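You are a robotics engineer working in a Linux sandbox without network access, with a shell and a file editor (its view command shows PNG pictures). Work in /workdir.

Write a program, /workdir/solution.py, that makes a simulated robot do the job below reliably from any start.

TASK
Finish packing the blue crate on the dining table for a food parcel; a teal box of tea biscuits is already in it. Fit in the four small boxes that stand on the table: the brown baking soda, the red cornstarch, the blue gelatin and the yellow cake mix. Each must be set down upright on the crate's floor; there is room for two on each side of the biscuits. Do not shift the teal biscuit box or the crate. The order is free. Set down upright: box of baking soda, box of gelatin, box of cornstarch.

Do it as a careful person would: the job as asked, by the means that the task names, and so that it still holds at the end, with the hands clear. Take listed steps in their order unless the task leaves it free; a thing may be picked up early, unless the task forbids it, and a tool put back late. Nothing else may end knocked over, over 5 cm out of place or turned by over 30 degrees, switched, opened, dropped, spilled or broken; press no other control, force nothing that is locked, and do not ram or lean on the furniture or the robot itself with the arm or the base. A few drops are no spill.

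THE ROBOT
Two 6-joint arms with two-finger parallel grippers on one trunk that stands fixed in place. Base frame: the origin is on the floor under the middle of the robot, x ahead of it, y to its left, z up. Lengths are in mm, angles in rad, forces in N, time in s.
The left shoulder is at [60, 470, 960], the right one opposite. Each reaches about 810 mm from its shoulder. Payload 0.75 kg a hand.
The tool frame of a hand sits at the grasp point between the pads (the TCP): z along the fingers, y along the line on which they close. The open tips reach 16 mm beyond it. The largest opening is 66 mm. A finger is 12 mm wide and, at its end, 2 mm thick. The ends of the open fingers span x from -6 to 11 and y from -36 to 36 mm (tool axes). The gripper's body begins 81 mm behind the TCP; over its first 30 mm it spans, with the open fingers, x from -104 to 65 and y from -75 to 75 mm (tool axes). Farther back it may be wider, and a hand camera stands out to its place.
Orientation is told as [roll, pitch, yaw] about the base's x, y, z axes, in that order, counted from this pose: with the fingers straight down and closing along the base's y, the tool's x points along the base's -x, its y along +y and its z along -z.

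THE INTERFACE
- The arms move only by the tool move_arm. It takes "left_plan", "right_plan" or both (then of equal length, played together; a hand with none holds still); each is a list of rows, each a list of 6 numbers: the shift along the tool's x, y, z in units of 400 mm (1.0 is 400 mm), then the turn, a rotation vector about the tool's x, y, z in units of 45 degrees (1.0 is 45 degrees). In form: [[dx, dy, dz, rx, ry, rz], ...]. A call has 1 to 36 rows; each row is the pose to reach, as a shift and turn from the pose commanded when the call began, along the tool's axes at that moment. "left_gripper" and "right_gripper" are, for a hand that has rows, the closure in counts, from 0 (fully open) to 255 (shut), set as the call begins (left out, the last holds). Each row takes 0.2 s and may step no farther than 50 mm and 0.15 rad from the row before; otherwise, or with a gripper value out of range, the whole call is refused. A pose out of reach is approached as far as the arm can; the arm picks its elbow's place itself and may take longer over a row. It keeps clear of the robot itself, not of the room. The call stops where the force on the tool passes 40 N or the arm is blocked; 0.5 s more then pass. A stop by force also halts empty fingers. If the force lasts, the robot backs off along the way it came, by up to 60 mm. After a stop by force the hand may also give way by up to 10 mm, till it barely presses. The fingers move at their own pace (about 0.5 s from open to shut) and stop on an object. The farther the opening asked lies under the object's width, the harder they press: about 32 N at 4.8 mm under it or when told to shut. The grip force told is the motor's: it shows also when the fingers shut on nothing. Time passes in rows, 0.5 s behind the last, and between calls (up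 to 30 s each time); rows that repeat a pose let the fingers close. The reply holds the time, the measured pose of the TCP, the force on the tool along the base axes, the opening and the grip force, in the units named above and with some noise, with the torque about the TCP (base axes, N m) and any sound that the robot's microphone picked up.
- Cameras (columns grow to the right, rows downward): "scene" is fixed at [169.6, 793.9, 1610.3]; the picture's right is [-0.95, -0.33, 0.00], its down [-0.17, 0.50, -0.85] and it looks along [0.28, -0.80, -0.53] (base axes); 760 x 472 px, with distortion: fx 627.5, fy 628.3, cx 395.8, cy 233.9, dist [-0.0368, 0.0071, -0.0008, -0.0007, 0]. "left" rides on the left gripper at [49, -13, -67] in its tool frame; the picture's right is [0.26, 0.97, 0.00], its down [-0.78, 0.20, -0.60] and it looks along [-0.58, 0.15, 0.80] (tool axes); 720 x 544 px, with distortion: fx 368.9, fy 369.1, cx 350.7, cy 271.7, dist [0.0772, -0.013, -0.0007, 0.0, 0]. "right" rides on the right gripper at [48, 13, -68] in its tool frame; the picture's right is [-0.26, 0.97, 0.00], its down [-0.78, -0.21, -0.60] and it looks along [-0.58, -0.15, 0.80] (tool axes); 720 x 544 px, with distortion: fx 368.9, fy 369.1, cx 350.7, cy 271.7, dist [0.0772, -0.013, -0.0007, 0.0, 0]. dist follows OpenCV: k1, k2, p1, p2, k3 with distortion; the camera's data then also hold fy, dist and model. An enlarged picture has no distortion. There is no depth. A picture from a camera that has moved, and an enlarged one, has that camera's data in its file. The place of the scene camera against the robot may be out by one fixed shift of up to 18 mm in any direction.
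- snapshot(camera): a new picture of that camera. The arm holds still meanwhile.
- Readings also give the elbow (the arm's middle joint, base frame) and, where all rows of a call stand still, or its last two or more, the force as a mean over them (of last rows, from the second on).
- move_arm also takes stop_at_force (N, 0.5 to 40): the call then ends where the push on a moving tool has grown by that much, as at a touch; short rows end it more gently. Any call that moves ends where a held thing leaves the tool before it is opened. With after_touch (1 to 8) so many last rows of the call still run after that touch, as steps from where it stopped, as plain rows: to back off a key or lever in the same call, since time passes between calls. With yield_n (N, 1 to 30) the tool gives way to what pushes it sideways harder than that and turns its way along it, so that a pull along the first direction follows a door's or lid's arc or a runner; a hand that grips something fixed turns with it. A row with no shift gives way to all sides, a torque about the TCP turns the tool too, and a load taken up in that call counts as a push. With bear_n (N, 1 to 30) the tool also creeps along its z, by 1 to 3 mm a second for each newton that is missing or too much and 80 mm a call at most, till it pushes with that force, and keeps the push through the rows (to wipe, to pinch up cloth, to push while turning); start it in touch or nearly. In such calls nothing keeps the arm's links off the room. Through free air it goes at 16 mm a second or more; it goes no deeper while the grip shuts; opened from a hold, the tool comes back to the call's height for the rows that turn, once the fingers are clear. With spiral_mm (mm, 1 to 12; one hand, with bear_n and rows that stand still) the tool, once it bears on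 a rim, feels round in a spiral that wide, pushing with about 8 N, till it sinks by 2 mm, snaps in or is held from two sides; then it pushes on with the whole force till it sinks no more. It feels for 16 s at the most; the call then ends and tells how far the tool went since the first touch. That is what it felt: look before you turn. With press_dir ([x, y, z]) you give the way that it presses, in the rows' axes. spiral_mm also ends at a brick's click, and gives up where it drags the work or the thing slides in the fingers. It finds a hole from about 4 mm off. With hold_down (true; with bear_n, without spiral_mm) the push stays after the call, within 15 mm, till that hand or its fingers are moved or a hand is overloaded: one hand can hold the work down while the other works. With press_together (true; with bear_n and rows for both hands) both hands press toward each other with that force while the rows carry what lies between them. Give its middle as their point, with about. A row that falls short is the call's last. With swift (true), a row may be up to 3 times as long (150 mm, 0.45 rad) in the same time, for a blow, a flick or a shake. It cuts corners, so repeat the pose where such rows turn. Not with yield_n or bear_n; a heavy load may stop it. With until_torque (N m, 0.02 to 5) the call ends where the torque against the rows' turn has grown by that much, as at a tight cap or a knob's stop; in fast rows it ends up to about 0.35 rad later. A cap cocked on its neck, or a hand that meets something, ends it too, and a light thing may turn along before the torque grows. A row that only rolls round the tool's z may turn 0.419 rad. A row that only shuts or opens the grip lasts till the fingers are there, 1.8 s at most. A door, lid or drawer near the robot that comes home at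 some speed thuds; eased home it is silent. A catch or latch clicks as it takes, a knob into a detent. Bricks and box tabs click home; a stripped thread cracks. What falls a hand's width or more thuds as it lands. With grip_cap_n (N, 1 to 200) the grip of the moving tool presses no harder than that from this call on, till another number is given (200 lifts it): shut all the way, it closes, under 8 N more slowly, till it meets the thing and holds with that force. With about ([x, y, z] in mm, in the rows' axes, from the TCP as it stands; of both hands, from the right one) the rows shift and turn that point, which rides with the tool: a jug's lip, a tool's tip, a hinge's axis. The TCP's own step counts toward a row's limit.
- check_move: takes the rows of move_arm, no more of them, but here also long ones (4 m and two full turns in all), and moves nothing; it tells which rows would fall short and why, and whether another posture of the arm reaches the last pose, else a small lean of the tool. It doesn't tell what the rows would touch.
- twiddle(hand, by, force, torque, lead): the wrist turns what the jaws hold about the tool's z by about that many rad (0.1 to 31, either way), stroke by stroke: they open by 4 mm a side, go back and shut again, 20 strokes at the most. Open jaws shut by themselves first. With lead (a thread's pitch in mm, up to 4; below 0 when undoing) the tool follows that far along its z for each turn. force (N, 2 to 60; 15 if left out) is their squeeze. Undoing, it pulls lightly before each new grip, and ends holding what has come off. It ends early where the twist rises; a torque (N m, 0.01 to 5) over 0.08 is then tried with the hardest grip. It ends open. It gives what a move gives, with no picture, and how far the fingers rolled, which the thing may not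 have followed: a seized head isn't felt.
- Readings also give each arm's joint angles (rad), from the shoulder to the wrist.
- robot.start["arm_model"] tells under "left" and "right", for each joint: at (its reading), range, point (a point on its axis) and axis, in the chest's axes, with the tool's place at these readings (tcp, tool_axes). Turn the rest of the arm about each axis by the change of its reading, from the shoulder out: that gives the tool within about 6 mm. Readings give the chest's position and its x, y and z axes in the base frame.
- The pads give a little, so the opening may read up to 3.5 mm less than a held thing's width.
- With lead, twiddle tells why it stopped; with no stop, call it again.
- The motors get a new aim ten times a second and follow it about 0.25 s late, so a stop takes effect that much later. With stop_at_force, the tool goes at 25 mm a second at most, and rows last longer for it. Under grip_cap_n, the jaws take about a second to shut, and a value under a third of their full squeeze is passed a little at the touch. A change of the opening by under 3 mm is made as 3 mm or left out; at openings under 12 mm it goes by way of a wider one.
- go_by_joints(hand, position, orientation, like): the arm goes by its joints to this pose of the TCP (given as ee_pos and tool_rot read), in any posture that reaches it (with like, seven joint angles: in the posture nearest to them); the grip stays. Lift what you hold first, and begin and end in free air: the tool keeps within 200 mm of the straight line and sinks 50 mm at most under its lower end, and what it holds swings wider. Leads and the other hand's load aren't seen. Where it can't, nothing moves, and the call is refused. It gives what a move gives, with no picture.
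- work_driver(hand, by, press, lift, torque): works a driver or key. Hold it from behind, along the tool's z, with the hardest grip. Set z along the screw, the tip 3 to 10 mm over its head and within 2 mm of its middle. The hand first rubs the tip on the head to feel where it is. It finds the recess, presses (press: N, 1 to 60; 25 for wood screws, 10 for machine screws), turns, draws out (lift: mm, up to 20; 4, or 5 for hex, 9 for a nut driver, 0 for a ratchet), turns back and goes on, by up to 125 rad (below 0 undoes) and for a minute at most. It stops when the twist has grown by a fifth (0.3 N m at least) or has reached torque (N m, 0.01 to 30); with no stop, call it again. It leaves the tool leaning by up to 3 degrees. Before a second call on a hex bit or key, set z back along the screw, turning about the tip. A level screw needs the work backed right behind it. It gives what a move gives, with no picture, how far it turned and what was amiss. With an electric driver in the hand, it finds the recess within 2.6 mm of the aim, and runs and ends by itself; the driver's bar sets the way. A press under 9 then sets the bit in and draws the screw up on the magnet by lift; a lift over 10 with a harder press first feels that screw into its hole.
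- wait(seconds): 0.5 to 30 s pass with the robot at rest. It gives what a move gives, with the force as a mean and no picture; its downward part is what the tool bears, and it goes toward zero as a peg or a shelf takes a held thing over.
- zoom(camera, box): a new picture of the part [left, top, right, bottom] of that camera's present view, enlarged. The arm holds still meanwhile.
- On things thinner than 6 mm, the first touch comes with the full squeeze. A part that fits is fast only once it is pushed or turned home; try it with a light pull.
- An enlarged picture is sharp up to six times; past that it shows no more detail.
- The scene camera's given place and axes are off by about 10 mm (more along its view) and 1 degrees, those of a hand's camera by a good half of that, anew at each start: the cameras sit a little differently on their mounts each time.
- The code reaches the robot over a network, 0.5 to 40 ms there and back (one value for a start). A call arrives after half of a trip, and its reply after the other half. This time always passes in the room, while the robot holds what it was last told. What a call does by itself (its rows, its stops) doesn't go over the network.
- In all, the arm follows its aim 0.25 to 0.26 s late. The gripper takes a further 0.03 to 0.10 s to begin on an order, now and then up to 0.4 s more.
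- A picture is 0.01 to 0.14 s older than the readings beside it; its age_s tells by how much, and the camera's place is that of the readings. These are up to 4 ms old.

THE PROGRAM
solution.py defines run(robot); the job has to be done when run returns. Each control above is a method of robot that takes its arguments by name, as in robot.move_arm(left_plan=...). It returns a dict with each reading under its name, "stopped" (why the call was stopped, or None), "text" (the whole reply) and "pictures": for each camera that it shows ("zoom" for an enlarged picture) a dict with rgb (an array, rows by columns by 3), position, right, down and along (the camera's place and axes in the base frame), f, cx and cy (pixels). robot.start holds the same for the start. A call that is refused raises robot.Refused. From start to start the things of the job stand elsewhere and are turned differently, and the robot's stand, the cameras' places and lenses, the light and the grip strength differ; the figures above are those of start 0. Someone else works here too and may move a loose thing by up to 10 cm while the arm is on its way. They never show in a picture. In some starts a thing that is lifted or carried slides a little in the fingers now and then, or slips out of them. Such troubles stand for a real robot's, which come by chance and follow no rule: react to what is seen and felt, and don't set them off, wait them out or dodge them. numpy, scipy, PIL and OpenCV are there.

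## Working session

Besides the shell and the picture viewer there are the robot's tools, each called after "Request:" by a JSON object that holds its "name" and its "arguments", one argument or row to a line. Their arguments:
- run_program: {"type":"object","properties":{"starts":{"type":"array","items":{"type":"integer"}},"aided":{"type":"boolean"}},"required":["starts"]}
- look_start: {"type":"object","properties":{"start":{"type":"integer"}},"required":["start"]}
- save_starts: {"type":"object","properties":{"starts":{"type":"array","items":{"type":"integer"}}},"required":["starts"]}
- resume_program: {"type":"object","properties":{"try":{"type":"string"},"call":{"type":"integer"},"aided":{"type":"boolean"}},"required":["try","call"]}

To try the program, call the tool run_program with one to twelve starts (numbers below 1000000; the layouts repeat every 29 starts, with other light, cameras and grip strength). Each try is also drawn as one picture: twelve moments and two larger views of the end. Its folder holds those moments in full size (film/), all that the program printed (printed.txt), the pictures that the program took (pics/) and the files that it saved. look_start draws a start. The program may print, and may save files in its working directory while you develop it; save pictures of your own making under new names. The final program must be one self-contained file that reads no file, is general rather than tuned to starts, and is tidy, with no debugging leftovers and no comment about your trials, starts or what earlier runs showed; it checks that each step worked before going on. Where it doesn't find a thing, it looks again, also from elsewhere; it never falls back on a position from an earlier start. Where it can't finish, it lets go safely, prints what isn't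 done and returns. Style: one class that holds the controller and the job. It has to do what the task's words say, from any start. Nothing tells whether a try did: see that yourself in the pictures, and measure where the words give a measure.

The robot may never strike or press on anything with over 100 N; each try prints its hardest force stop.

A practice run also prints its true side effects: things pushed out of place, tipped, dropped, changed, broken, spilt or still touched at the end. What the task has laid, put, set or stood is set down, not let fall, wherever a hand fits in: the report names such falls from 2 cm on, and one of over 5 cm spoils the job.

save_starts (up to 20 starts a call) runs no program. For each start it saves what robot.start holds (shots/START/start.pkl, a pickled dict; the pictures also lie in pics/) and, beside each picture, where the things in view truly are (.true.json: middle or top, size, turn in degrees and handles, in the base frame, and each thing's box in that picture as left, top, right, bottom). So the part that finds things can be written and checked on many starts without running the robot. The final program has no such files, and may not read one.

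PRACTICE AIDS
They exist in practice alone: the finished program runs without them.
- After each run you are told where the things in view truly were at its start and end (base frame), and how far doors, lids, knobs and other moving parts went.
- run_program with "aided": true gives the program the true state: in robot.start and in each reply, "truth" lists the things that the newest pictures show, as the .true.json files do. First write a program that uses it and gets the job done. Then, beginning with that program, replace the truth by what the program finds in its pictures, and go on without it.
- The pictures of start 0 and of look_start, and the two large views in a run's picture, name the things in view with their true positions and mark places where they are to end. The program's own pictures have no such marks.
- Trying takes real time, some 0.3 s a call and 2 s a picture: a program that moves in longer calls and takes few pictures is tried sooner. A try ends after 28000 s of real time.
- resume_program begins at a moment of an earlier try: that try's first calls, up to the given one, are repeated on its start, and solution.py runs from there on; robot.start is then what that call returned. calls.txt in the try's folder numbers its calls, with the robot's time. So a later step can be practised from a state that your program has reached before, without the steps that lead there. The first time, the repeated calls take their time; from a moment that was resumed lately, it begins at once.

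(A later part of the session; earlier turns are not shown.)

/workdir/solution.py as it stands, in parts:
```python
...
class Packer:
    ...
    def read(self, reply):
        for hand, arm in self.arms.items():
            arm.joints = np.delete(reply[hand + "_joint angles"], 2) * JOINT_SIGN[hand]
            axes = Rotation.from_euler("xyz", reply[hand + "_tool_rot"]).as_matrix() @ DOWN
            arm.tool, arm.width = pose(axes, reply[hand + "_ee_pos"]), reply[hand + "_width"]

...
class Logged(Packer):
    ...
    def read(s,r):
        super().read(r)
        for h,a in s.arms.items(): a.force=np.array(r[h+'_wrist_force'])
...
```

```bash
cd /workdir && ls -la . src dev && cat dev/build.py && python dev/build.py && wc -l solution.py && grep -n "fakestop\|logger\|truth" solution.py | head
```

```text
.:
total 144
drwxr-xr-x   8 agent agent  4096 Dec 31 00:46 .
drwxr-xr-x  22 root  root   4096 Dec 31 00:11 ..
drwxr-xr-x   2 agent agent  4096 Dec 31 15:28 dev
-rw-r--r--   1 agent agent 24271 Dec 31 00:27 layouts.txt
drwxr-xr-x   2 agent agent  4096 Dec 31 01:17 pics
drwxr-xr-x 117 agent agent  4096 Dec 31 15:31 runs
drwxr-xr-x  42 agent agent  4096 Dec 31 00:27 shots
-rw-r--r--   1 agent agent 86224 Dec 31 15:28 solution.py
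drwxr-xr-x   2 agent agent  4096 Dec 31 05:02 src
drwxr-xr-x   3 agent agent  4096 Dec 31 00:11 start0

dev:
total 155680
drwxr-xr-x 2 agent agent      4096 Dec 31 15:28 .
drwxr-xr-x 8 agent agent      4096 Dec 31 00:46 ..
-rw-r--r-- 1 agent agent       234 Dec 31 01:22 build.py
-rw-r--r-- 1 agent agent    212289 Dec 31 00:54 cal.pkl
-rw-r--r-- 1 agent agent      3400 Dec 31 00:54 cal1.py
-rw-r--r-- 1 agent agent     60714 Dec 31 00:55 cal2.pkl
-rw-r--r-- 1 agent agent      2780 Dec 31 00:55 cal2.py
-rw-r--r-- 1 agent agent      1600 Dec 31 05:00 colours.py
-rw-r--r-- 1 agent agent     15266 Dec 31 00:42 cols.pkl
-rw-r--r-- 1 agent agent   2113752 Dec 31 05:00 cols2.pkl
-rw-r--r-- 1 agent agent      2860 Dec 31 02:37 exp_grip.py
-rw-r--r-- 1 agent agent      3229 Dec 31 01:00 exp_joint.py
-rw-r--r-- 1 agent agent      1483 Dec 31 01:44 exp_stop.py
-rw-r--r-- 1 agent agent 156714450 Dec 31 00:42 faces.pkl
-rw-r--r-- 1 agent agent      1527 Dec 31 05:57 fakemove.py
-rw-r--r-- 1 agent agent       693 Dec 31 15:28 fakestop.py
-rw-r--r-- 1 agent agent       912 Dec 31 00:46 fing.py
-rw-r--r-- 1 agent agent      3672 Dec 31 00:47 fing2.py
-rw-r--r-- 1 agent agent      1037 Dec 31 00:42 fitbb.py
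-rw-r--r-- 1 agent agent       624 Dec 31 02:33 grips.py
-rw-r--r-- 1 agent agent      2048 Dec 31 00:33 head.py
-rw-r--r-- 1 agent agent      1376 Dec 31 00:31 kin.py
-rw-r--r-- 1 agent agent       251 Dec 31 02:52 lay.py
-rw-r--r-- 1 agent agent      2227 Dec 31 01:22 lib.py
-rw-r--r-- 1 agent agent      1037 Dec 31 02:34 lifts.py
-rw-r--r-- 1 agent agent      5626 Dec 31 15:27 logger.py
-rw-r--r-- 1 agent agent       699 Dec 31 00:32 mont.py
-rw-r--r-- 1 agent agent       893 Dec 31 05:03 moved.py
-rw-r--r-- 1 agent agent      2423 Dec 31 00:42 rect.py
-rw-r--r-- 1 agent agent      1756 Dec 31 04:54 replay.py
-rw-r--r-- 1 agent agent      6602 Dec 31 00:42 scenecams.pkl
-rw-r--r-- 1 agent agent      1112 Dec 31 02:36 slips.py
-rw-r--r-- 1 agent agent     78205 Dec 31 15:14 solution_v4.py
-rw-r--r-- 1 agent agent      2390 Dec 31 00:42 stats.py
-rw-r--r-- 1 agent agent       823 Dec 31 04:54 supp.py
-rw-r--r-- 1 agent agent       722 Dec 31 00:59 t1.py
-rw-r--r-- 1 agent agent       391 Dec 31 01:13 t2.py
-rw-r--r-- 1 agent agent       988 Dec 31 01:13 t3.py
-rw-r--r-- 1 agent agent       835 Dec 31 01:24 t4.py
-rw-r--r-- 1 agent agent       541 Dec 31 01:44 t5.py
-rw-r--r-- 1 agent agent      1009 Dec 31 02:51 t_cmd.py
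-rw-r--r-- 1 agent agent      1204 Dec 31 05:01 t_col.py
-rw-r--r-- 1 agent agent      1079 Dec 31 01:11 t_det.py
-rw-r--r-- 1 agent agent      2913 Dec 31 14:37 t_plan.py
-rw-r--r-- 1 agent agent      2008 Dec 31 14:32 t_rank.py
-rw-r--r-- 1 agent agent      1184 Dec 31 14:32 t_rank2.py
-rw-r--r-- 1 agent agent       416 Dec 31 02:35 t_sing.py
-rw-r--r-- 1 agent agent       538 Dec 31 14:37 t_spot.py
-rw-r--r-- 1 agent agent       749 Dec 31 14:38 t_tour.py
-rw-r--r-- 1 agent agent      1013 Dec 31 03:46 t_why.py
-rw-r--r-- 1 agent agent      1064 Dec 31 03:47 t_why2.py
-rw-r--r-- 1 agent agent      1067 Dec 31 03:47 t_why3.py
-rw-r--r-- 1 agent agent      1458 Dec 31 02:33 torq.py
-rw-r--r-- 1 agent agent      1212 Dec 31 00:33 util.py
-rw-r--r-- 1 agent agent       627 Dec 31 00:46 vis.py

src:
total 96
drwxr-xr-x 2 agent agent  4096 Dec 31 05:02 .
drwxr-xr-x 8 agent agent  4096 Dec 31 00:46 ..
-rw-r--r-- 1 agent agent  4023 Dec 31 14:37 a_head.py
-rw-r--r-- 1 agent agent 18090 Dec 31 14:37 b_vision.py
-rw-r--r-- 1 agent agent  6452 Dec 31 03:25 c_arm.py
-rw-r--r-- 1 agent agent 15244 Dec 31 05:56 d_plan.py
-rw-r--r-- 1 agent agent 13192 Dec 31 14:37 e_filter.py
-rw-r--r-- 1 agent agent 22902 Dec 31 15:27 f_job.py
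import glob,sys
def text(): return ''.join(open(f).read() for f in sorted(glob.glob('/workdir/src/*.py')))
if __name__=='__main__':
    open('/workdir/solution.py','w').write(text()+''.join('\n'+open(f).read() for f in sys.argv[1:]))
1498 solution.py
```

```bash
cd /workdir && cat src/f_job.py
```

```text
    # ----- Moving

    def send(self, hand, tools, **options):
        """Move through these poses.  Tells why the move was stopped, or None."""
        arm = self.arms[hand]
        rows = pose_step(inverse(arm.command) @ tools) / ROW_UNITS
        reply = self.robot.move_arm(**{hand + "_plan": rows.tolist()}, **options)
        self.read(reply)
        arm.command, short = tools[-1], "out of reach" in reply["text"]
        for each in self.arms.values() if reply["stopped"] else [arm] * short:
            each.command = each.tool
        if reply["stopped"]:
            return reply["stopped"].split(";")[0]
        return "stopped at the end of its reach" if short else None

    def set_fingers(self, hand, width):
        self.arms[hand].asked = width
        self.send(hand, np.array([self.arms[hand].command] * (2 if width else 9)), grip_cap_n=GRIP_FORCE,
                  **{hand + "_gripper": round(255 * (1 - width / OPEN))})

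    def play(self, hand, path, pace):
        """Command a path of joint readings, ahead of it by what weight and friction take.  Tells why it stopped."""
        arm = self.arms[hand]
        path, aims = in_short_steps(hand, np.vstack([arm.joints, path]), pace), [joints_for(hand, arm.command)]
        for before, after in zip(path, path[1:]):
            arm.way = np.clip(arm.way + (after - before) / (0.12 * DEG), -1, 1)
            aims.append(after + arm.bias + joint_lag(hand, after, arm.way, len(self.held_by(hand))))
        tools = tool_at(hand, in_short_steps(hand, np.array(aims + aims[-1:]), 45)[1:])
        self.loosen(hand + " joints", np.eye(6) * (0.08 * DEG) ** 2 * min(np.abs(path[-1] - path[0]).sum(), 1))
        stops = (self.send(hand, part) for part in np.array_split(tools, (len(tools) + 31) // 32))
        return next(filter(None, stops), None)

    def drive(self, hand, path, pace=40, free=True):
        """Follow a path of true joint angles.  In free air, what the arm falls short is made up for in the next move.

        Far out, the joints' friction alone may read as the force limit.  So a move that is stopped goes on slowly,
        unless it was going down.
        """
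        arm, path = self.arms[hand], path - self.state[PART[hand + " joints"]]
        for _ in range(4):
            near = np.abs(path - arm.joints).max(-1)
            first = min(np.argmin(near) + (near.min() < 0.6 * DEG), len(path) - 1)
            path, stopped = path[first:], self.play(hand, path[first:], pace)
            if not stopped:
                break
            ahead = path[min(np.argmin(np.abs(path - arm.joints).max(-1)) + 3, len(path) - 1)]
            if "force" not in stopped or tool_at(hand, ahead)[2, 3] < arm.tool[2, 3] - 10:
                break
            pace = min(pace, 16) / 2
        require(not stopped, f"the {hand} arm was {stopped}")
        if free:
            error = joint_error(hand, arm.joints, tool_at(hand, path[-1]))
            arm.bias = np.clip(arm.bias + 0.8 * error, -2 * DEG, 2 * DEG)

    def straight_path(self, hand, goal, raised=0):
        start = self.true_tool(hand)
        count = int(np.linalg.norm(pose_step(inverse(start) @ goal) * (1, 1, 1, 150, 150, 150)) / 9) + 1
        return joints_along(hand, shifted(blend(start, goal, np.arange(1, count + 1) / count), raised * EZ))

    def sparing_path(self, hand, goal, leeway):
        """The straight path; but it bows outward, by the leeway at most, where an overtaxed shoulder would rise."""
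        path, joints = self.straight_path(hand, goal), self.true_joints(hand)
        if not leeway or not overtaxed(hand, joints, self.strength - 20):
            return path
        shifts = np.linspace(0, leeway, 20)[:, None] * turn(2, joints[0])[:, 0]
        ways = joints_for(hand, shifted(tool_at(hand, path)[:, None], shifts))
        return ways[np.arange(len(path)), (ways[:, :-1, 1] < joints[1]).sum(1)]

    def miss(self, hand, goal):
        """How far the pads, or the corners of a held box, are off from where they'd be at a pose of the tool."""
        points = PADS[None]
        for name in self.held_by(hand):
            points = carry(self.in_hand(name), corners(BOX))
        return carry(self.true_tool(hand), points) - carry(goal, points)

    def move_to(self, hand, goal, within, leeway=0):
        """Go straight to a pose and correct till the miss is within so many mm; in height it may be twice that."""
        for _ in range(5):
            path = self.sparing_path(hand, goal, leeway)
            if np.linalg.norm(self.miss(hand, tool_at(hand, path[-1])) * (1, 1, 0.5), axis=-1).max() < within:
                return
            self.drive(hand, path, 12)
        miss = self.miss(hand, tool_at(hand, path[-1])) * (1, 1, 0.7)
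        require(np.abs(miss).max() < within + 4, f"the {hand} hand doesn't get to its place")

    def rise(self, hand):
        tool = self.true_tool(hand)
        if lowest(tool) < FREE_HEIGHT - 8:
            self.drive(hand, self.straight_path(hand, hover_over(tool)), 12)

    def watch(self, hand, target, lookout=0):
        """Turn a hand's camera to a point, so that the fingers don't hide it."""
        arm, eye = self.arms[hand], LOOKOUTS[lookout] * (1, np.sign(SHOULDER[hand][1]), 1)
        sight = unit(target - eye)
        axes = tool_axes(np.arctan2(sight[1], sight[0]), np.arccos(-sight[2]) - 17 * DEG)
        goal = pose(axes, eye - axes @ arm.mount[:3, 3])
        if np.abs(pose_step(inverse(self.true_tool(hand)) @ goal) / (30, 30, 30, 0.1, 0.1, 0.1)).max() > 1:
            self.rise(hand)
            path = swing_path(hand, self.true_joints(hand), joints_for(hand, goal), self.balls(OTHER[hand]))
            require(path is not None, f"the {hand} arm has no free way")
            self.drive(hand, path)

    # ----- Keeping track of the things

    def tour(self, target, lookouts, aside=0):
        """Views from these lookouts with each hand, of a point or so far to its own side.  Both end at the first."""
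        views = []
        for hand in HANDS:
            for lookout in (*lookouts, 0):
                self.watch(hand, target + aside * np.sign(SHOULDER[hand]) * EY, lookout)
                views.append(self.view(hand))
        return list(filter(None, [self.view("scene", target + corners(np.array([260, 480, 90])))])) + views

    def survey(self):
        """Find the crate, bring the cameras and arms in line by it, then find the boxes.  Tells whether it's there."""
        crate = self.spot_crate([self.view(camera) for camera in CAMERAS])
        for lookouts, least in (((2, 1), 0.56), ((3, 4), 0.56), ((1, 2), 0.52), ((4, 3), 0.5)):
            views = self.tour(np.array([550, 0, TABLE_HEIGHT]) if crate is None else crate[:3, 3], lookouts)
            orders = [] if crate is None else [views[k:] + views[:k] for k in range(len(views))]
            if self.adopt(self.best_of(("crate", crate, resting(25, 3), order, None, least) for order in orders)):
                break
            crate = self.spot_crate(views, least)
        else:
            print("The crate wasn't found.")
            return False
        self.reset("biscuits", resting(4, 2), shifted(self.anchor["crate"], EZ * (WALL + BISCUITS[2] - CRATE[2])))
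        self.state[PART["biscuits"]] = self.state[PART["crate"]]
        self.search(views)
        self.follow("biscuits", views)
        return True

    def search(self, views):
        """Search the table and the crate's floor for the boxes that aren't known."""
        crate = self.anchor["crate"]
        spots = grid(np.r_[crate[:2, 3], TABLE_HEIGHT + BOX[2]], (330, 550), 10)
        spots[block_distance(spots, crate, CRATE) < 0, 2] += WALL
        self.find_boxes(BOXES, views, spots, UPRIGHT)

    def missing(self):
        return [name for name in BOXES if name not in self.anchor]

    def confirm(self, views):
        """Fit the things anew.  Those that are gone are forgotten, and so is a handled box that isn't seen upright."""
        if self.follow("crate", views).gone:
            self.anchor = {}
        require(self.anchor, "the crate isn't where it was")
        for name in [name for name in BOXES if name in self.anchor]:
            if name in self.handled:
                there = self.adopt(self.best_of([(name, self.standing(self.where(name)), resting(4, 4), views)]))
            else:
                there = not self.follow(name, views).gone
            if not there:
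                del self.anchor[name]

    def review(self):
        """With both hands out of the way, check on all things and search for the missing ones."""
        middle = self.where("crate")[:3, 3]
        for hand in HANDS:
            self.watch(hand, middle)
        views = self.look_at(self.anchor, 170)
        self.confirm(views)
        self.search(views)
        for lookouts, aside in (((2,), 260), ((3, 4), 0), ((2, 1), 0)):
            if self.missing():
                views = views[-7:] + self.tour(middle, lookouts, aside)
                self.search(views)

    def standing(self, place):
        """The anchor of a box that stands upright there, on the table or in the crate."""
        inside = block_distance(place[:3, 3], self.where("crate"), CRATE + 200 * EZ) < 0
        return pose(turn(2, yaw_of(place)), np.r_[place[:2, 3], TABLE_HEIGHT + BOX[2] + WALL * inside])

    def packed(self, name):
        """Whether a box stands upright on the crate's floor."""
        if name not in self.anchor or name in self.holder or tilt_of(self.where(name)) > 5 * DEG:
            return False
        sole = carry(inverse(self.where("crate")) @ self.where(name), SOLE)
        return (np.abs(sole[:, :2]) < CRATE[:2]).all() and np.abs(sole[:, 2] + CRATE[2] - WALL).max() < 6

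    def held_by(self, hand):
        return [name for name, holder in self.holder.items() if holder == hand]

    def in_hand(self, name):
        return inverse(self.true_tool(self.holder[name])) @ self.where(name)

    def check_hold(self, name):
        """See how the box sits in the fingers; it may have slid along the pads or turned about them."""
        hand, before = self.holder[name], self.in_hand(name)
        require(self.grips_box(hand), f"the {name} slipped out of the fingers")
        views = self.look_at([name], 150)
        self.follow("crate", views)
        down = inverse(self.true_tool(hand))[:3, 2] * -1
        for slides, turns in (((0,), (0,)), ((0, 9, 18), (0, -10, 10, -22, 22))):
            guesses = [shifted(pose(turn(1, angle * DEG), PADS) @ shifted(before, -PADS), slide * down)
                       for slide in slides for angle in turns]
            best = self.best_of((name, guess, doubt(4, 0.8, 4, 1, 4, 1, PADS - guess[:3, 3]), views)
                                for guess in guesses)
            if best.merit > 0.1 * best.due:
                break
        require(self.adopt(best), f"the {name} isn't seen in the fingers")
        for other in set(BOXES) & set(self.anchor) - {name}:
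            self.follow(other, views)

    def grips_box(self, hand, slack=5):
        return -6 < self.arms[hand].width - 2 * BOX[1] < slack

    # ----- The job

    def slots(self):
        """Places in the crate, midway between the biscuits and an end wall."""
        crate = self.where("crate")
        biscuits = (inverse(crate) @ self.where("biscuits"))[0, 3]
        side, along, yaw = SLOTS.T
        across = (biscuits + side * (BISCUITS[0] + CRATE[0] - WALL)) / 2
        return crate @ pose(turn(2, yaw * DEG), np.c_[across, along, np.full(len(SLOTS), WALL + BOX[2] - CRATE[2])])

    def stages(self):
        """Places on the table beside the crate, between the things that stood there; those at its front cost more."""
        crate = self.where("crate")
        places = pose(UPRIGHT, grid(crate[:3, 3] + (BOX[2] - CRATE[2]) * EZ, (144, 432), 24)[:, None]).reshape(-1, 4, 4)
        feet, hull = carry(places, corners(BOX * (0.85, 0.85, 1))[::2]), ConvexHull(self.ground).equations
        ahead = feet[..., 0] - crate[0, 3]
        keep = (feet[..., :2] @ hull[:, :2].T + hull[:, 2] < 0).all((1, 2)) & (ahead < CRATE[0]).all(1)
        keep &= (block_distance(feet, crate, CRATE + 50 * EZ) > 15).all(1)
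        return places[keep], ramp(-ahead[keep].min(1), CRATE[0] - 25, CRATE[0] + 12)

    def choose(self, held=None):
        """The best next transfer for which there's a free way, or None.  Its path leads to the box, or on with it."""
        boxes, (stages, costs) = {name: self.where(name) for name in BOXES if name in self.anchor}, self.stages()
        scene = Record(boxes=boxes, packed=set(filter(self.packed, boxes)), blocks=self.blocks(boxes),
                       slots=self.slots(), stages=stages, stage_costs=costs)
        hold = held and (held, self.holder[held], inverse(self.in_hand(held)))
        for step in ranked_transfers(scene, self.strength, self.doubts, hold):
            hand, balls = step.hand, self.balls(OTHER[step.hand])
            tool = self.true_tool(hand) if held else boxes[step.name] @ step.grasp
            gain = np.abs(carry(inverse(boxes[step.name]) @ step.end, SOLE) / BOX).max()
            if gain < 1.5 and not held and not step.packs:
                continue
            move = (hand, tool, step.grip, step.end, self.blocks([step.name]), balls)
            step.path = drag_path(*move) if step.drags else carry_path(*move, self.strength)
            if step.path is not None and not held:
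                rise = joints_along(hand, blend(tool, hover_over(tool), np.linspace(0, 1, 12)))
                step.path = swing_path(hand, self.true_joints(hand), rise[-1], balls)
            if step.path is not None:
                step.by_crate = inverse(self.where("crate")) @ step.end
                return step
        return None

    def pick(self, step):
        """Come down over the box, looking on the way, and shut the fingers on it."""
        name, hand, missing = step.name, step.hand, self.missing()
        self.watch(OTHER[hand], self.where(name)[:3, 3])
        self.drive(hand, step.path)
        for heights, cameras in (((None, 45, 0), CAMERAS), ((0,), HANDS)):
            self.confirm(self.look_at([name], 150, cameras))
            require(self.missing() == missing, "a box isn't where it was")
            tool = self.where(name) @ step.grasp
            for height in heights:
                self.move_to(hand, hover_over(tool) if height is None else shifted(tool, height * EZ),
                             {None: 6, 45: 1.5, 0: 2.5}[height])
        self.set_fingers(hand, 0)
        require(self.grips_box(hand, 14 if step.drags else 5), f"the fingers didn't shut on the {name}")
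        offset = (step.grip @ inverse(self.true_tool(hand)) @ self.where(name))[:3, 3] * (1, 0, 1)
        pads, askew = carry(step.grip, PADS[None])[0], turn(2, -np.clip(step.skew, -5 * DEG, 5 * DEG))
        self.holder[name] = hand
        self.reset(name, doubt(2, 0.8, 2, 1, 2, 3 if step.skew else 1),
                   inverse(step.grip) @ pose(askew, pads + askew @ (offset - pads)))
        self.loosen(hand + " joints", np.eye(6) * (0.15 * DEG) ** 2)

    def drag(self, step):
        """Slide the held box over the table.  Each time the arm is stopped, it leaves more weight to the table."""
        hand = step.hand
        for raised in (3, -2, -7):
            path = drag_path(hand, self.true_tool(hand), inverse(self.in_hand(step.name)), step.end,
                             self.blocks([step.name]), self.balls(OTHER[hand]))
            if path is None:
                break
            with contextlib.suppress(RuntimeError):
                return self.drive(hand, joints_along(hand, shifted(tool_at(hand, path[1:]), raised * EZ)), 7, False)
            require(self.grips_box(hand, 14), f"the {step.name} slipped out of the fingers")
        raise RuntimeError(f"the {step.name} can't be dragged")

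    def lift(self, hand):
        """Lift the held box off the table.  If the shoulder can't, less is asked of it from now on."""
        strain = strain_at(hand, self.true_joints(hand))
        try:
            self.move_to(hand, shifted(self.true_tool(hand), 25 * EZ), 5)
        except RuntimeError:
            if self.grips_box(hand) and strain > self.strength - 100:
                self.strength = min(self.strength, strain - 60)
            raise

    def landing(self, step):
        """The tool's pose that stands the held box at its place; None unless it's above that in a grip that will do."""
        end, grip = self.where("crate") @ step.by_crate, inverse(self.in_hand(step.name))
        off = inverse(end) @ self.where(step.name)
        slide = np.abs(carry(step.grip @ inverse(grip), corners(BOX)) - corners(BOX)).max()
        site = site_costs(end[None], [(step.hand, grip)], AJAR, np.array([step.packs]))
        fits = slide < 9 or np.isfinite(site.base + sum(map(site.near_hand, self.blocks([step.name])))).all()
        return end @ grip if fits and np.linalg.norm(off[:2, 3]) < 30 and abs(yaw_of(off)) < 12 * DEG else None

    def lower(self, step, goal):
        """Take the held box down to just above its place.  In the crate, look once more before the last bit."""
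        name, hand, heights = step.name, step.hand, (108, 70, 14) if step.packs else (14,)
        above = self.where(name)[2, 3] - step.end[2, 3]
        if above > heights[0] + 25:
            self.move_to(hand, shifted(goal, (above - 8) * EZ), 4, 7)
        for height in heights:
            self.move_to(hand, shifted(goal, min(height, above) * EZ), 2.5 if step.packs else 5, 7)
        if step.packs:
            self.check_hold(name)
            if (goal := self.landing(step)) is not None:
                self.move_to(hand, shifted(goal, 10 * EZ), 2.5, 7)

    def deliver(self, name):
        """Bring the held box to its place in the crate or on the table.  After each setback, see how it's held."""
        hand, goal = self.holder[name], None
        self.lift(hand)
        self.check_hold(name)
        require(carry(inverse(self.in_hand(name)), PADS[None])[0, 2] < BOX[2] - 14, f"the {name} is held too high")
        for _ in range(7):
            if goal is None:
                step = self.choose(name)
                require(step, f"there's no way on for the {name}")
            try:
                if goal is not None:
                    return self.lower(step, goal)
                self.watch(OTHER[hand], step.end[:3, 3])
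                self.drive(hand, step.path, 18)
            except RuntimeError as trouble:
                if self.grips_box(hand):
                    self.take_note(trouble)
            self.check_hold(name)
            goal = self.landing(step)
        raise RuntimeError(f"the {name} doesn't get to its place")

    def height_of(self, name):
        """How far a box is above the table, or above the crate's floor."""
        place = self.where(name)
        return carry(place, SOLE)[:, 2].min() - (self.standing(place)[2, 3] - BOX[2] + self.state[PART["table"]][2])

    def way_down(self, name):
        """The least level shift that leaves nothing under a held box but the table or the crate's floor."""
        shifts, hull = grid(np.zeros(3), (100, 100), 4), ConvexHull(self.ground).equations
        feet = (carry(self.where(name), grid(-BOX[2] * EZ, BOX[:2], 5)) + shifts[:, None]) * (1, 1, 0)
        gaps = [block_distance(feet + at[2, 3] * EZ, at, half).min(-1) for at, half in self.blocks([name])]
        gaps.append(20 - (feet[..., :2] @ hull[:, :2].T + hull[:, 2]).max((1, 2)))
        return shifts[np.argmin(np.linalg.norm(shifts, axis=-1) + 30 * np.maximum(5 - np.min(gaps, 0), 0))]

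    def set_down(self, name):
        """Lower the held box till it stands: by the estimate, or because the hand no longer follows."""
        hand, stalls = self.holder[name], 0
        goal = self.true_tool(hand)
        if self.grips_box(hand, 14) and self.height_of(name) > 20:
            goal = shifted(goal, self.way_down(name))
            with contextlib.suppress(RuntimeError):
                self.move_to(hand, goal, 3)
        while stalls < 3 and self.grips_box(hand, 14) and (height := self.height_of(name)) > 1.5:
            before = self.true_tool(hand)[2, 3]
            goal[2, 3] = before - min(height + 3, 14) - 5 * stalls
            with contextlib.suppress(RuntimeError):
                self.drive(hand, self.sparing_path(hand, goal, 12 if height < 20 else 3), 5, free=False)
            stalls = stalls + 1 if self.true_tool(hand)[2, 3] > before - 1.5 else 0

    def let_go(self, hand):
        """Set down what the hand holds, open it and take it up."""
        for name in self.held_by(hand):
            self.set_down(name)
            place = self.where(name)
            del self.holder[name], self.anchor[name]
            if self.grips_box(hand, 14):
                self.reset(name, resting(3, 3), self.standing(place))
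        if self.arms[hand].asked < OPEN:
            self.loosen(hand + " joints", np.eye(6) * (0.15 * DEG) ** 2)
            self.set_fingers(hand, AJAR if self.arms[hand].width < AJAR - 6 else OPEN)
            self.rise(hand)
            self.set_fingers(hand, OPEN)

    def take_note(self, trouble):
        """Tell of a setback.  What the arms have learnt of their lag may be spoilt by it."""
        print(f"Setback: {trouble}.")
        for arm in self.arms.values():
            arm.bias = np.zeros(6)

    def transfer(self):
        """Check on the things, then take one box on toward the crate.  Tells whether there was one to take."""
        if "crate" not in self.anchor and not self.survey():
            return False
        if self.handled or self.missing():
            self.review()
        self.ground = np.vstack([self.ground, *(carry(at, corners(half))[:, :2] for at, half in self.blocks())])
        step = not all(map(self.packed, set(BOXES) & set(self.anchor))) and self.choose()
        if not step:
            return False
        self.handled = [step.name]
        self.doubts[step.name][step.hold] += REPEAT_COST + SETBACK_COST
        self.pick(step)
        if step.drags:
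            self.drag(step)
        else:
            self.deliver(step.name)
        self.doubts[step.name][step.hold] -= SETBACK_COST
        return True

    def run(self):
        """Each round begins by freeing the hands, whatever came of the one before; the last rounds do only that."""
        for rounds_left in range(32, 0, -1):
            try:
                for hand in HANDS:
                    self.let_go(hand)
                if rounds_left < 3 or not self.transfer():
                    break
            except (RuntimeError, self.robot.Refused) as trouble:
                self.take_note(trouble)
        left = [name for name in BOXES if not self.packed(name)]
        print(f"Not done: {', '.join(left)} not packed." if left else "All four boxes stand upright in the crate.")


def run(robot):
    Packer(robot).run()
```

```bash
cd /workdir && python - <<'E'
p='src/f_job.py'
s=open(p).read()
old="""        return shifts[np.argmin(np.linalg.norm(shifts, axis=-1) + 30 * np.maximum(5 - np.min(gaps, 0), 0))]
"""
new="""        lacks = np.maximum(np.array([5, 15]) - np.min(gaps, 0)[:, None], 0)
        return shifts[np.argmin(np.linalg.norm(shifts, axis=-1) + lacks @ (30, 2))]
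"""
assert old in s
open(p,'w').write(s.replace(old,new))
E
python dev/build.py && awk 'length>120{print FILENAME": "FNR}' solution.py; python -m pyflakes solution.py 2>&1 | head; python -c "import ast;ast.parse(open('solution.py').read())"; cat src/a_head.py src/b_vision.py
```

```text
python3.13: No module named pyflakes
"""Pack four small boxes upright into the blue crate, two on each side of the biscuits.

The arm's readings and the cameras' given places are too rough for the few millimetres of room in the crate.  So the
edges of the crate, the boxes and the fingers are fitted in every picture, and one Kalman filter keeps the places of
the things together with the errors of the arms and cameras.  All moves are planned and corrected in that estimate.

Lengths are in mm, angles in rad, poses are 4 x 4 matrices in the base frame.
"""
import contextlib
import functools
import itertools
from types import SimpleNamespace as Record

import cv2
import numpy as np
from scipy.spatial import ConvexHull
from scipy.spatial.transform import Rotation

DEG = np.pi / 180
EX, EY, EZ = np.eye(3)
HANDS = ("left", "right")
OTHER = dict(zip(HANDS, HANDS[::-1]))
CAMERAS = ("scene", *HANDS)

# The things: half sizes, and the colours of their print.
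BOX = np.array([42.5, 22.5, 70.0])
CRATE = np.array([130.0, 100.0, 50.0])
BISCUITS = np.array([22.5, 75.0, 35.0])
WALL = 4.0
TABLE_HEIGHT = 755.0
BOXES = {"baking soda": "brown", "cornstarch": "red", "gelatin": "navy", "cake mix": "yellow"}

# Hue and its tolerance in degrees, the ranges of saturation and value, and the value under which any tint will do.
COLOURS = {
    "brown": (26, 6, 0.22, 1.0, 0.15, 0.92, 0),
    "red": (8, 8, 0.30, 1.0, 0.20, 1.0, 0),
    "yellow": (37, 6, 0.38, 1.0, 0.40, 1.0, 0),
    "navy": (204, 14, 0.10, 0.75, 0.03, 0.72, 0.2),
    "pale": (42, 22, 0.0, 0.58, 0.40, 1.0, 0),
    "teal": (181, 9, 0.35, 1.0, 0.25, 1.0, 0),
    "blue": (207, 8, 0.35, 1.0, 0.08, 1.0, 0.15),
    "dark": (0, 180, 0.0, 1.0, 0.0, 0.40, 0),
    "any": (0, 180, 0.0, 1.0, 0.0, 1.0, 0),
}
COLOUR_NAMES = list(COLOURS)
COLOUR_TABLE = np.array(list(COLOURS.values()), np.float32)
PALE, ANY = COLOUR_NAMES.index("pale"), COLOUR_NAMES.index("any")
CHANCE_MATCH = 0.18


# ---------------------------------------------------------------------------------------------------------------------
# Poses


def turn(axis, angle):
    """Rotation matrices about the x, y or z axis (0, 1, 2), for one angle or an array of them."""
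    angle = np.asarray(angle, float)
    i, j = (axis + 1) % 3, (axis + 2) % 3
    out = np.zeros(angle.shape + (3, 3))
    out[..., axis, axis] = 1
    out[..., i, i] = out[..., j, j] = np.cos(angle)
    out[..., j, i] = np.sin(angle)
    out[..., i, j] = -np.sin(angle)
    return out


def pose(rotation=np.eye(3), position=(0, 0, 0)):
    rotation, position = np.asarray(rotation, float), np.asarray(position, float)
    out = np.zeros(np.broadcast_shapes(rotation.shape[:-2], position.shape[:-1]) + (4, 4))
    out[..., :3, :3], out[..., :3, 3], out[..., 3, 3] = rotation, position, 1
    return out


def inverse(p):
    back = np.swapaxes(p[..., :3, :3], -1, -2)
    return pose(back, -(back @ p[..., :3, 3:])[..., 0])


def shifted(p, shift):
    return pose(p[..., :3, :3], p[..., :3, 3] + shift)


def step_pose(step):
    """The pose of a shift and a rotation vector."""
    return pose(Rotation.from_rotvec(step[..., 3:]).as_matrix(), step[..., :3])


def pose_step(p):
    return np.concatenate([p[..., :3, 3], Rotation.from_matrix(p[..., :3, :3]).as_rotvec()], -1)


def carry(p, points):
    """Points (n x 3) of a frame, in the frame that its pose or poses are given in."""
    return points @ np.swapaxes(p[..., :3, :3], -1, -2) + p[..., None, :3, 3]


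def blend(start, end, shares):
    """Poses on the straight way from one pose to another."""
    step = np.asarray(shares)[:, None] * pose_step(inverse(start) @ end)
    return start @ step_pose(step)


def unit(v):
    return v / (np.linalg.norm(v, axis=-1, keepdims=True) + 1e-9)


def wrap(angle, period=2 * np.pi):
    return (angle + period / 2) % period - period / 2


def yaw_of(p):
    return np.arctan2(p[..., 1, 0], p[..., 0, 0])


def tilt_of(p):
    return np.arccos(np.clip(p[..., 2, 2], -1, 1))


def corners(half):
    return np.array(list(itertools.product((-1, 1), repeat=3))) * half


# ---------------------------------------------------------------------------------------------------------------------
# Edge models and their fit to pictures


def edge_samples(start, end, side_a, side_b, radius=0.0, spacing=6.0):
    """Points along an edge.  A side is (normal of its face, direction from the edge into it, colour, extent)."""
    start, end = np.array(start, float), np.array(end, float)
    count = max(2, round(np.linalg.norm(end - start) / spacing))
    sides = [np.r_[n, d, COLOUR_NAMES.index(colour), extent] for n, d, colour, extent in (side_a, side_b)]
    return [np.r_[start + (end - start) * (k + 0.5) / count, unit(end - start), radius, sides[0], sides[1]]
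            for k in range(count)]


def edge_model(samples):
    rows = np.array(samples)
    sides = rows[:, 7:].reshape(-1, 2, 8)
    return Record(point=rows[:, :3], along=rows[:, 3:6], radius=rows[:, 6], normal=sides[..., :3],
                  inward=sides[..., 3:6], colour=sides[..., 6].astype(int), extent=sides[..., 7])


def box_model(colour):
    """A small box: coloured top and bands, an oval and a pale panel on the faces, a pale panel on the narrow sides."""
    x, y, z = BOX
    band, foot, side_band = z - 35.0, z - 95.2, z - 28.0
    out = []
    for s in (-1, 1):
        face, side = s * EY, s * EX
        out += edge_samples((-x, s * y, z), (x, s * y, z), (EZ, -face, colour, 45), (face, -EZ, colour, 20))
        out += edge_samples((s * x, -y, z), (s * x, y, z), (EZ, -side, colour, 85), (side, -EZ, colour, 28))
        out += edge_samples((-x, s * y, -z), (x, s * y, -z), (-EZ, -face, colour, 45), (face, EZ, colour, 40))
        out += edge_samples((s * x, -y, -z), (s * x, y, -z), (-EZ, -side, colour, 85), (side, EZ, "pale", 15))
        for level, up in ((band, EZ), (foot, -EZ)):
            out += edge_samples((-x, s * y, level), (x, s * y, level), (face, up, colour, 12), (face, -up, "pale", 15))
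        out += edge_samples((s * x, -y, side_band), (s * x, y, side_band),
                            (side, EZ, colour, 28), (side, -EZ, "pale", 15), spacing=4.5)
        for t in (-1, 1):
            for high, low, on_face, on_side in ((z, side_band, colour, colour), (band, foot, "pale", "pale"),
                                                (foot, -z, colour, "pale")):
                out += edge_samples((t * x, s * y, high), (t * x, s * y, low),
                                    (face, -t * EX, on_face, 85), (t * EX, -face, on_side, 45))
        for a in np.arange(16) * np.pi / 8:
            outward = unit(np.array([np.cos(a) / 25.5, 0, np.sin(a) / 11.9]))
            point = np.array([25.5 * np.cos(a), s * y, z - 16.8 + 11.9 * np.sin(a)])
            along = np.cross(EY, outward) * 0.01
            sides = (face, outward, colour, 7), (face, -outward, "pale", 9)
            out += edge_samples(point - along, point + along, *sides)[:1]
    return edge_model(out)


def crate_model():
    """The rounded rim, the rounded upright corners and the foot of the walls."""
    x, y, z = CRATE
    r, bend = WALL / 2, 10.0
    out = []
    for s in (-1, 1):
        for normal, across, along, length in ((s * EX, x, EY, y), (s * EY, y, EX, x)):
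            run = along * (length - bend)
            rim, foot = normal * (across - r) + EZ * (z - r), normal * across - EZ * z
            out += edge_samples(rim - run, rim + run, (normal, -EZ, "blue", 100), (-normal, -EZ, "blue", 100), r, 8)
            out += edge_samples(foot - run, foot + run, (normal, EZ, "blue", 100), (-EZ, -normal, "blue", 100), 0, 10)
        for t in (-1, 1):
            axis = np.array([s * (x - bend), t * (y - bend), 0])
            out += edge_samples(axis - EZ * (z - 5), axis + EZ * (z - 5),
                                (s * EX, -t * EY, "blue", 200), (t * EY, -s * EX, "blue", 200), bend, 8)
    return edge_model(out)


def biscuit_model():
    """The top and the upper part of the upright edges; the pale labels begin just under the top."""
    x, y, z = BISCUITS
    out = []
    for s in (-1, 1):
        out += edge_samples((s * x, -y, z), (s * x, y, z), (EZ, -s * EX, "teal", 45), (s * EX, -EZ, "any", 4))
        out += edge_samples((-x, s * y, z), (x, s * y, z), (EZ, -s * EY, "teal", 150), (s * EY, -EZ, "any", 70))
        for t in (-1, 1):
            out += edge_samples((s * x, t * y, z), (s * x, t * y, 0),
                                (s * EX, -t * EY, "teal", 9), (t * EY, -s * EX, "any", 45))
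    return edge_model(out)


FINGER_OUTLINE = np.array([(8.0, 0.2, 16.3), (7.9, 3.1, 16), (21.6, 30.3, -50), (-20, 30, -75), (-32, 8.5, -70),
                           (-1.7, 0.1, 16.3)])


def finger_model(width):
    """The outline of both fingers in the tool's frame."""
    out, slant = [], np.array([0.6, 0.0, -0.8])
    for s in (-1, 1):
        for start, end, normal, inward, spacing in (((8.1, 3.6, 14.8), (16.2, 19.6, -24), EX, -EX, 2.5),
                                                    ((7.0, 0.2, 16.3), (-0.7, 0.1, 16.3), slant, s * EY, 1.5),
                                                    ((-2.1, 0.2, 15.1), (-16, 4, -24), slant, s * EY, 2.5)):
            start, end = (np.array([start, end]) + EY * width / 2) * (1, s, 1)
            out += edge_samples(start, end, (normal, inward, "dark", 20), (-normal, inward, "dark", 20), 0, spacing)
    return edge_model(out)


def hsv_of(rgb):
    flat = np.ascontiguousarray(rgb, np.float32).reshape(-1, 1, 3) / 255
    return cv2.cvtColor(flat, cv2.COLOR_RGB2HSV).reshape(rgb.shape)


def colour_match(hsv, colour):
    """From 0 to 1: how well each pixel agrees with a colour (its index, or an array of them)."""
    hue, tolerance, s_low, s_high, v_low, v_high, black = np.moveaxis(COLOUR_TABLE[colour], -1, 0)
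    h, s, v = np.moveaxis(hsv, -1, 0)
    off_hue = np.maximum(np.abs(wrap(h - hue, 360)) - tolerance, 0) / (2 + 0.12 / (s * v + 0.01) ** 2)
    off_s = np.maximum(np.maximum(s_low - s, s - s_high), 0) / 0.08
    off_v = np.maximum(np.maximum(v_low - v, v - v_high), 0) / 0.10
    return 1 / (1 + (off_hue ** 2 + off_s ** 2) * np.clip((v - black) / 0.15, 0, 1) ** 4 + off_v ** 2)


def contrast(a, b):
    """The step between two colours, relative to their brightness; a change of tint counts more than one of light."""
    d = a - b
    light, red, blue = d.mean(-1), d[..., 0] - d[..., 1], (d[..., 0] + d[..., 1]) / 2 - d[..., 2]
    return np.sqrt(light ** 2 + 1.5 * red ** 2 + blue ** 2) / (60 + (a + b).mean(-1) / 2)


def make_view(picture):
    """A picture without its distortion, with the camera's given pose."""
    f, cx, cy = (float(picture[key]) for key in ("f", "cx", "cy"))
    image = np.ascontiguousarray(picture["rgb"], np.float32)
    height, width = image.shape[:2]
    usable = np.zeros((height, width), np.uint8)
    usable[3:-3, 3:-3] = 1
    if picture.get("dist") is not None:
        given = np.array([[f, 0, cx], [0, picture.get("fy", f), cy], [0, 0, 1]])
        plain = np.array([[f, 0, cx], [0, f, cy], [0, 0, 1]])
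        maps = cv2.initUndistortRectifyMap(given, np.array(picture["dist"], float), None, plain, (width, height),
                                           cv2.CV_32FC1)
        image, usable = cv2.remap(image, *maps, cv2.INTER_LINEAR), cv2.remap(usable, *maps, cv2.INTER_NEAREST)
    axes = Rotation.from_matrix(np.array([picture["right"], picture["down"], picture["along"]], float).T).as_matrix()
    return Record(image=image, usable=usable, f=f, centre=np.array([cx, cy]), given=pose(axes, picture["position"]),
                  maps=None)


def project(view, points):
    return points[..., :2] * (view.f / np.maximum(points[..., 2:], 1.0)) + view.centre


def pixel_at(image, pixels):
    """Nearest pixels; those outside the picture take its border."""
    column = np.clip(pixels[..., 0] + 0.5, 0, image.shape[1] - 1).astype(np.intp)
    row = np.clip(pixels[..., 1] + 0.5, 0, image.shape[0] - 1).astype(np.intp)
    return image[row, column]


def behind_blocks(eye, points, blocks):
    """Which points are hidden from the eye by any of the blocks, each a (pose, half size)."""
    hidden = np.zeros(points.shape[:-1], bool)
    for place, half in blocks:
        start = (eye - place[:3, 3]) @ place[:3, :3]
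        ray = (points - eye) @ place[:3, :3] + 1e-9
        one, two = (-half - start) / ray, (half - start) / ray
        enter, leave = np.minimum(one, two).max(-1), np.maximum(one, two).min(-1)
        hidden |= (enter < leave) & (leave > 0) & (enter < 1)
    return hidden


def behind_balls(eye, points, balls):
    """Which points are hidden from the eye by any of the balls, each a row of centre and radius."""
    ray, centre = unit(points - eye), balls[:, :3] - eye
    along = ray @ centre.T
    near = (centre ** 2).sum(-1) - along ** 2 < balls[:, 3] ** 2
    return (near & (along > 0) & (along < np.linalg.norm(points - eye, axis=-1)[:, None])).any(-1)


def visible_edges(view, model, relative, hidden):
    """The model's samples as the camera should see them with the body at this pose in the camera's frame."""
    rotation, eye = relative[:3, :3], inverse(relative)[:3, 3]
    ray = unit(model.point - eye)
    facing = -(model.normal * ray[:, None]).sum(-1) > 0
    first = np.where(facing[:, 0], 0, 1)
    index = np.arange(len(first))
    across = unit(np.cross(ray, model.along))
    across *= -np.sign((across * model.inward[index, first]).sum(-1, keepdims=True))
    point = model.point + across * model.radius[:, None]
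    seen = carry(relative, point)
    scale = view.f / np.maximum(seen[:, 2], 1.0)
    pixel = project(view, seen)
    along = project(view, seen + model.along @ rotation.T) - pixel
    normal = unit(along[:, ::-1] * (1, -1))
    normal *= np.sign((normal * (project(view, seen + across @ rotation.T) - pixel)).sum(-1, keepdims=True))
    width = np.abs((model.inward * across[:, None]).sum(-1)) * model.extent * scale[:, None]
    both = facing.all(-1)
    keep = facing.any(-1) & (seen[:, 2] > 15) & ~(both & (model.radius > 0)) & ~(both & (width.min(-1) < 3.0))
    keep &= (pixel_at(view.usable, pixel) > 0) & (np.linalg.norm(along, axis=-1) > 0.25 * scale)
    keep[keep] = ~hidden(point[keep], eye)
    inner = np.where(width[index, first] > 4.0, model.colour[index, first], ANY)
    outer = np.where(both & (width[:, 1] > 4.0), model.colour[:, 1], ANY)
    pull = np.c_[normal, -(normal * (pixel - view.centre)).sum(-1) / view.f] * scale[:, None] @ rotation
    jacobian = np.c_[pull, np.cross(point, pull)]
    return Record(pixel=pixel[keep], normal=normal[keep], inner=inner[keep], outer=outer[keep], outline=~both[keep],
                  jacobian=jacobian[keep], scale=scale[keep])


def edge_candidates(view, edges, reach, count=6):
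    """For each sample, the offsets along its normal of the likeliest steps in the picture, and their weights."""
    offsets = np.arange(-reach - 4, reach + 5)
    along = edges.normal[:, ::-1] * (1, -1)
    line = edges.pixel[:, None] + offsets[:, None] * edges.normal[:, None]
    profile = sum(cv2.remap(view.image, (line + k * along[:, None]).astype(np.float32), None, cv2.INTER_LINEAR,
                            borderMode=cv2.BORDER_REPLICATE) for k in (-2, -1, 0, 1, 2)) / 5
    step = contrast(profile[:, 2:], profile[:, :-2])
    before, middle, after = step[:, 2:-4], step[:, 3:-3], step[:, 4:-2]
    inside, outside = (profile[:, 1:-7] + profile[:, 2:-6]) / 2, (profile[:, 6:-2] + profile[:, 7:-1]) / 2
    inner, outer = edges.inner[:, None], edges.outer[:, None]
    hsv_outside = hsv_of(outside)
    weight = middle ** 2 / (middle ** 2 + 0.08 ** 2)
    weight *= colour_match(hsv_of(inside), inner) * colour_match(hsv_outside, outer)
    weight *= 1 - 0.5 * colour_match(hsv_outside, inner) * (edges.outline[:, None] & (inner != ANY))
    paler = ((outer == PALE) * 1 - (inner == PALE)) * ((inner != ANY) & (outer != ANY))
    weight *= np.where(paler * (outside.min(-1) - inside.min(-1)) < 0, 0.1, 1.0)
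    weight *= (middle >= before) & (middle > after) & (middle > 0.035) & (pixel_at(view.usable, line[:, 4:-4]) > 0)
    place = offsets[4:-4] + 0.5 * (before - after) / np.minimum(before + after - 2 * middle, -1e-6)
    best = np.argsort(-weight, axis=1)[:, :count]
    place, weight = np.take_along_axis(place, best, 1), np.take_along_axis(weight, best, 1)
    return np.where(weight > 0, place, 0.0), weight


def align_edges(edges, place, weight, offset, spread, starts, blur):
    """The step of the body's pose that best lays its edges on the candidates, by annealing from several starts.

    The pose is offset from its prediction already, and spread is the covariance of that prediction.
    """
    jacobian, information = edges.jacobian, np.linalg.inv(spread)
    sharp = np.hypot(0.9, 0.35 * edges.scale)
    share = 1 / (3.0 * sharp ** 2)
    steps = starts.copy()
    for level in np.r_[np.geomspace(blur, 1.0, 8 if blur > 2 else 2), 1.0, 1.0]:
        width = sharp * level
        miss = place - (steps @ jacobian.T)[..., None]
        fit = weight * np.exp(-0.5 * (miss / width[:, None]) ** 2)
        total = fit.sum(-1)
        trust = total / (total + 0.08)
        pull = (fit * miss).sum(-1) / (total + 1e-9)
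        gain = trust * share / level
        normal = (jacobian.T * gain[:, None]) @ jacobian
        slope = (gain * pull) @ jacobian
        cost = (((steps + offset) @ information) * (steps + offset)).sum(-1) / 2 - np.log1p(total / 0.08).sum(-1) / 3
        moved = np.linalg.solve(normal + information, (slope - (steps + offset) @ information)[..., None])[..., 0]
        steps += moved
    k = np.argmin(cost)
    return Record(step=steps[k], normal=normal[k], slope=slope[k] - normal[k] @ moved[k], support=trust[k].mean(),
                  evidence=-cost[k], count=len(place))


def fit_body(view, model, predicted, spread, hidden, rng):
    """Fit a body in one picture.  Gives its pose in the camera's frame and the fit's normal equations, or None."""
    relative, result = predicted, None
    for stage in range(4):
        edges = visible_edges(view, model, relative, hidden)
        if len(edges.pixel) < 10:
            return None
        doubt = np.percentile(np.sqrt(((edges.jacobian @ spread) * edges.jacobian).sum(-1)), 80)
        margin = 3 + np.median(edges.scale)
        if stage == 0:
            latitude = doubt / np.median(edges.scale)
            reach, blur = min(3.5 * doubt + margin, 110), np.clip(0.4 * doubt, 1.5, 9)
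            starts = rng.multivariate_normal(np.zeros(6), spread * 1.7, int(np.clip(5 * doubt, 6, 60)))
            starts[0] = 0
        else:
            reach, blur = margin + (min(doubt, 12) if stage == 1 else 0), 3.0 if stage == 1 and doubt > 3 else 1.3
            starts = np.zeros((1, 6))
        place, weight = edge_candidates(view, edges, int(reach) + 1)
        result = align_edges(edges, place, weight, pose_step(inverse(predicted) @ relative), spread, starts, blur)
        relative = relative @ step_pose(result.step)
        if stage and np.abs(edges.jacobian @ result.step).max() < 0.5:
            break
    result.relative, result.latitude = relative, latitude
    return result


def blank_out(mask, view, points):
    """Clear the part of a mask that these points in the camera's frame cover."""
    if points[:, 2].min() > 5:
        outline = cv2.convexHull(np.round(project(view, points)).astype(np.int32))
        cv2.fillConvexPoly(mask, outline, 0)
        cv2.polylines(mask, [outline], True, 0, 5)


def pair_scores(view, camera, unexplained, models, attitude, spots, depth):
    """How well pairs of pixels across a body's edges agree with it, for each of its colourings and at each spot."""
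    if view.maps is None:
        view.smooth = cv2.GaussianBlur(view.image, (0, 0), 1.0)
        hsv = hsv_of(view.smooth)
        view.maps = np.stack([colour_match(hsv, k) for k in range(len(COLOURS))], -1)
    model, some = models[0], slice(3, None, 7)
    point, normal, inward = (part[some] @ attitude.T for part in (model.point, model.normal, model.inward))
    colour = np.array([each.colour[some] for each in models])
    printed = (normal[:, 0] * normal[:, 1]).sum(-1) > 0.9
    across = unit(inward[:, 0] + inward[:, 1] * ~printed[:, None])
    across *= np.minimum(depth, model.extent[some].min(-1))[:, None]
    facing = np.einsum("nk,pik->npi", camera[:3, 3] - spots, normal) > (normal * point[:, None]).sum(-1)
    spot, pair = np.nonzero(np.where(printed, facing[..., 0], facing[..., 0] != facing[..., 1]))
    middle = carry(inverse(camera), spots)[spot]
    flat, (height, width) = [], view.usable.shape
    for probe in (point + across, point - across):
        column, row = project(view, middle + (probe @ camera[:3, :3])[pair]).T
        flat.append(np.clip(row, 0, height - 1).astype(int) * width + np.clip(column, 0, width - 1).astype(int))
    step = contrast(*(view.smooth.reshape(-1, 3)[index] for index in flat)) ** 2
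    step = step / (step + 0.15 ** 2)
    due = (middle[:, 2] > 60) * unexplained.ravel()[flat[0]] * view.usable.ravel()[flat[1]]
    inside, outside = (index * len(COLOURS) for index in flat)
    maps, side, printed = view.maps.ravel(), 1 - facing[spot, pair, 0], printed[pair]
    scores = []
    for colours in colour:
        inner = colours[pair, side]
        beyond = np.where(printed, maps[outside + colours[pair, 1]], 1 - 0.6 * maps[outside + inner])
        scores.append(np.bincount(spot, due * (step * maps[inside + inner] * beyond - CHANCE_MATCH), len(spots)))
    return np.array(scores)


def best_poses(scores, attitudes, spots, count, apart):
    """The poses at the highest peaks of scores over attitudes and spots."""
    height, found = scores.max(0), []
    while len(found) < count and height.max() > 0:
        k = np.argmax(height)
        found.append(pose(attitudes[np.argmax(scores[:, k])], spots[k]))
        height[np.linalg.norm(spots - spots[k], axis=-1) < apart] = 0
    return found


def grid(middle, reach, spacing):
    """Points around a middle, at its height."""
    x, y = np.meshgrid(*(np.arange(-r, r + 1.0, spacing) for r in reach))
    return middle + np.c_[x.ravel(), y.ravel(), np.zeros(x.size)]
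```

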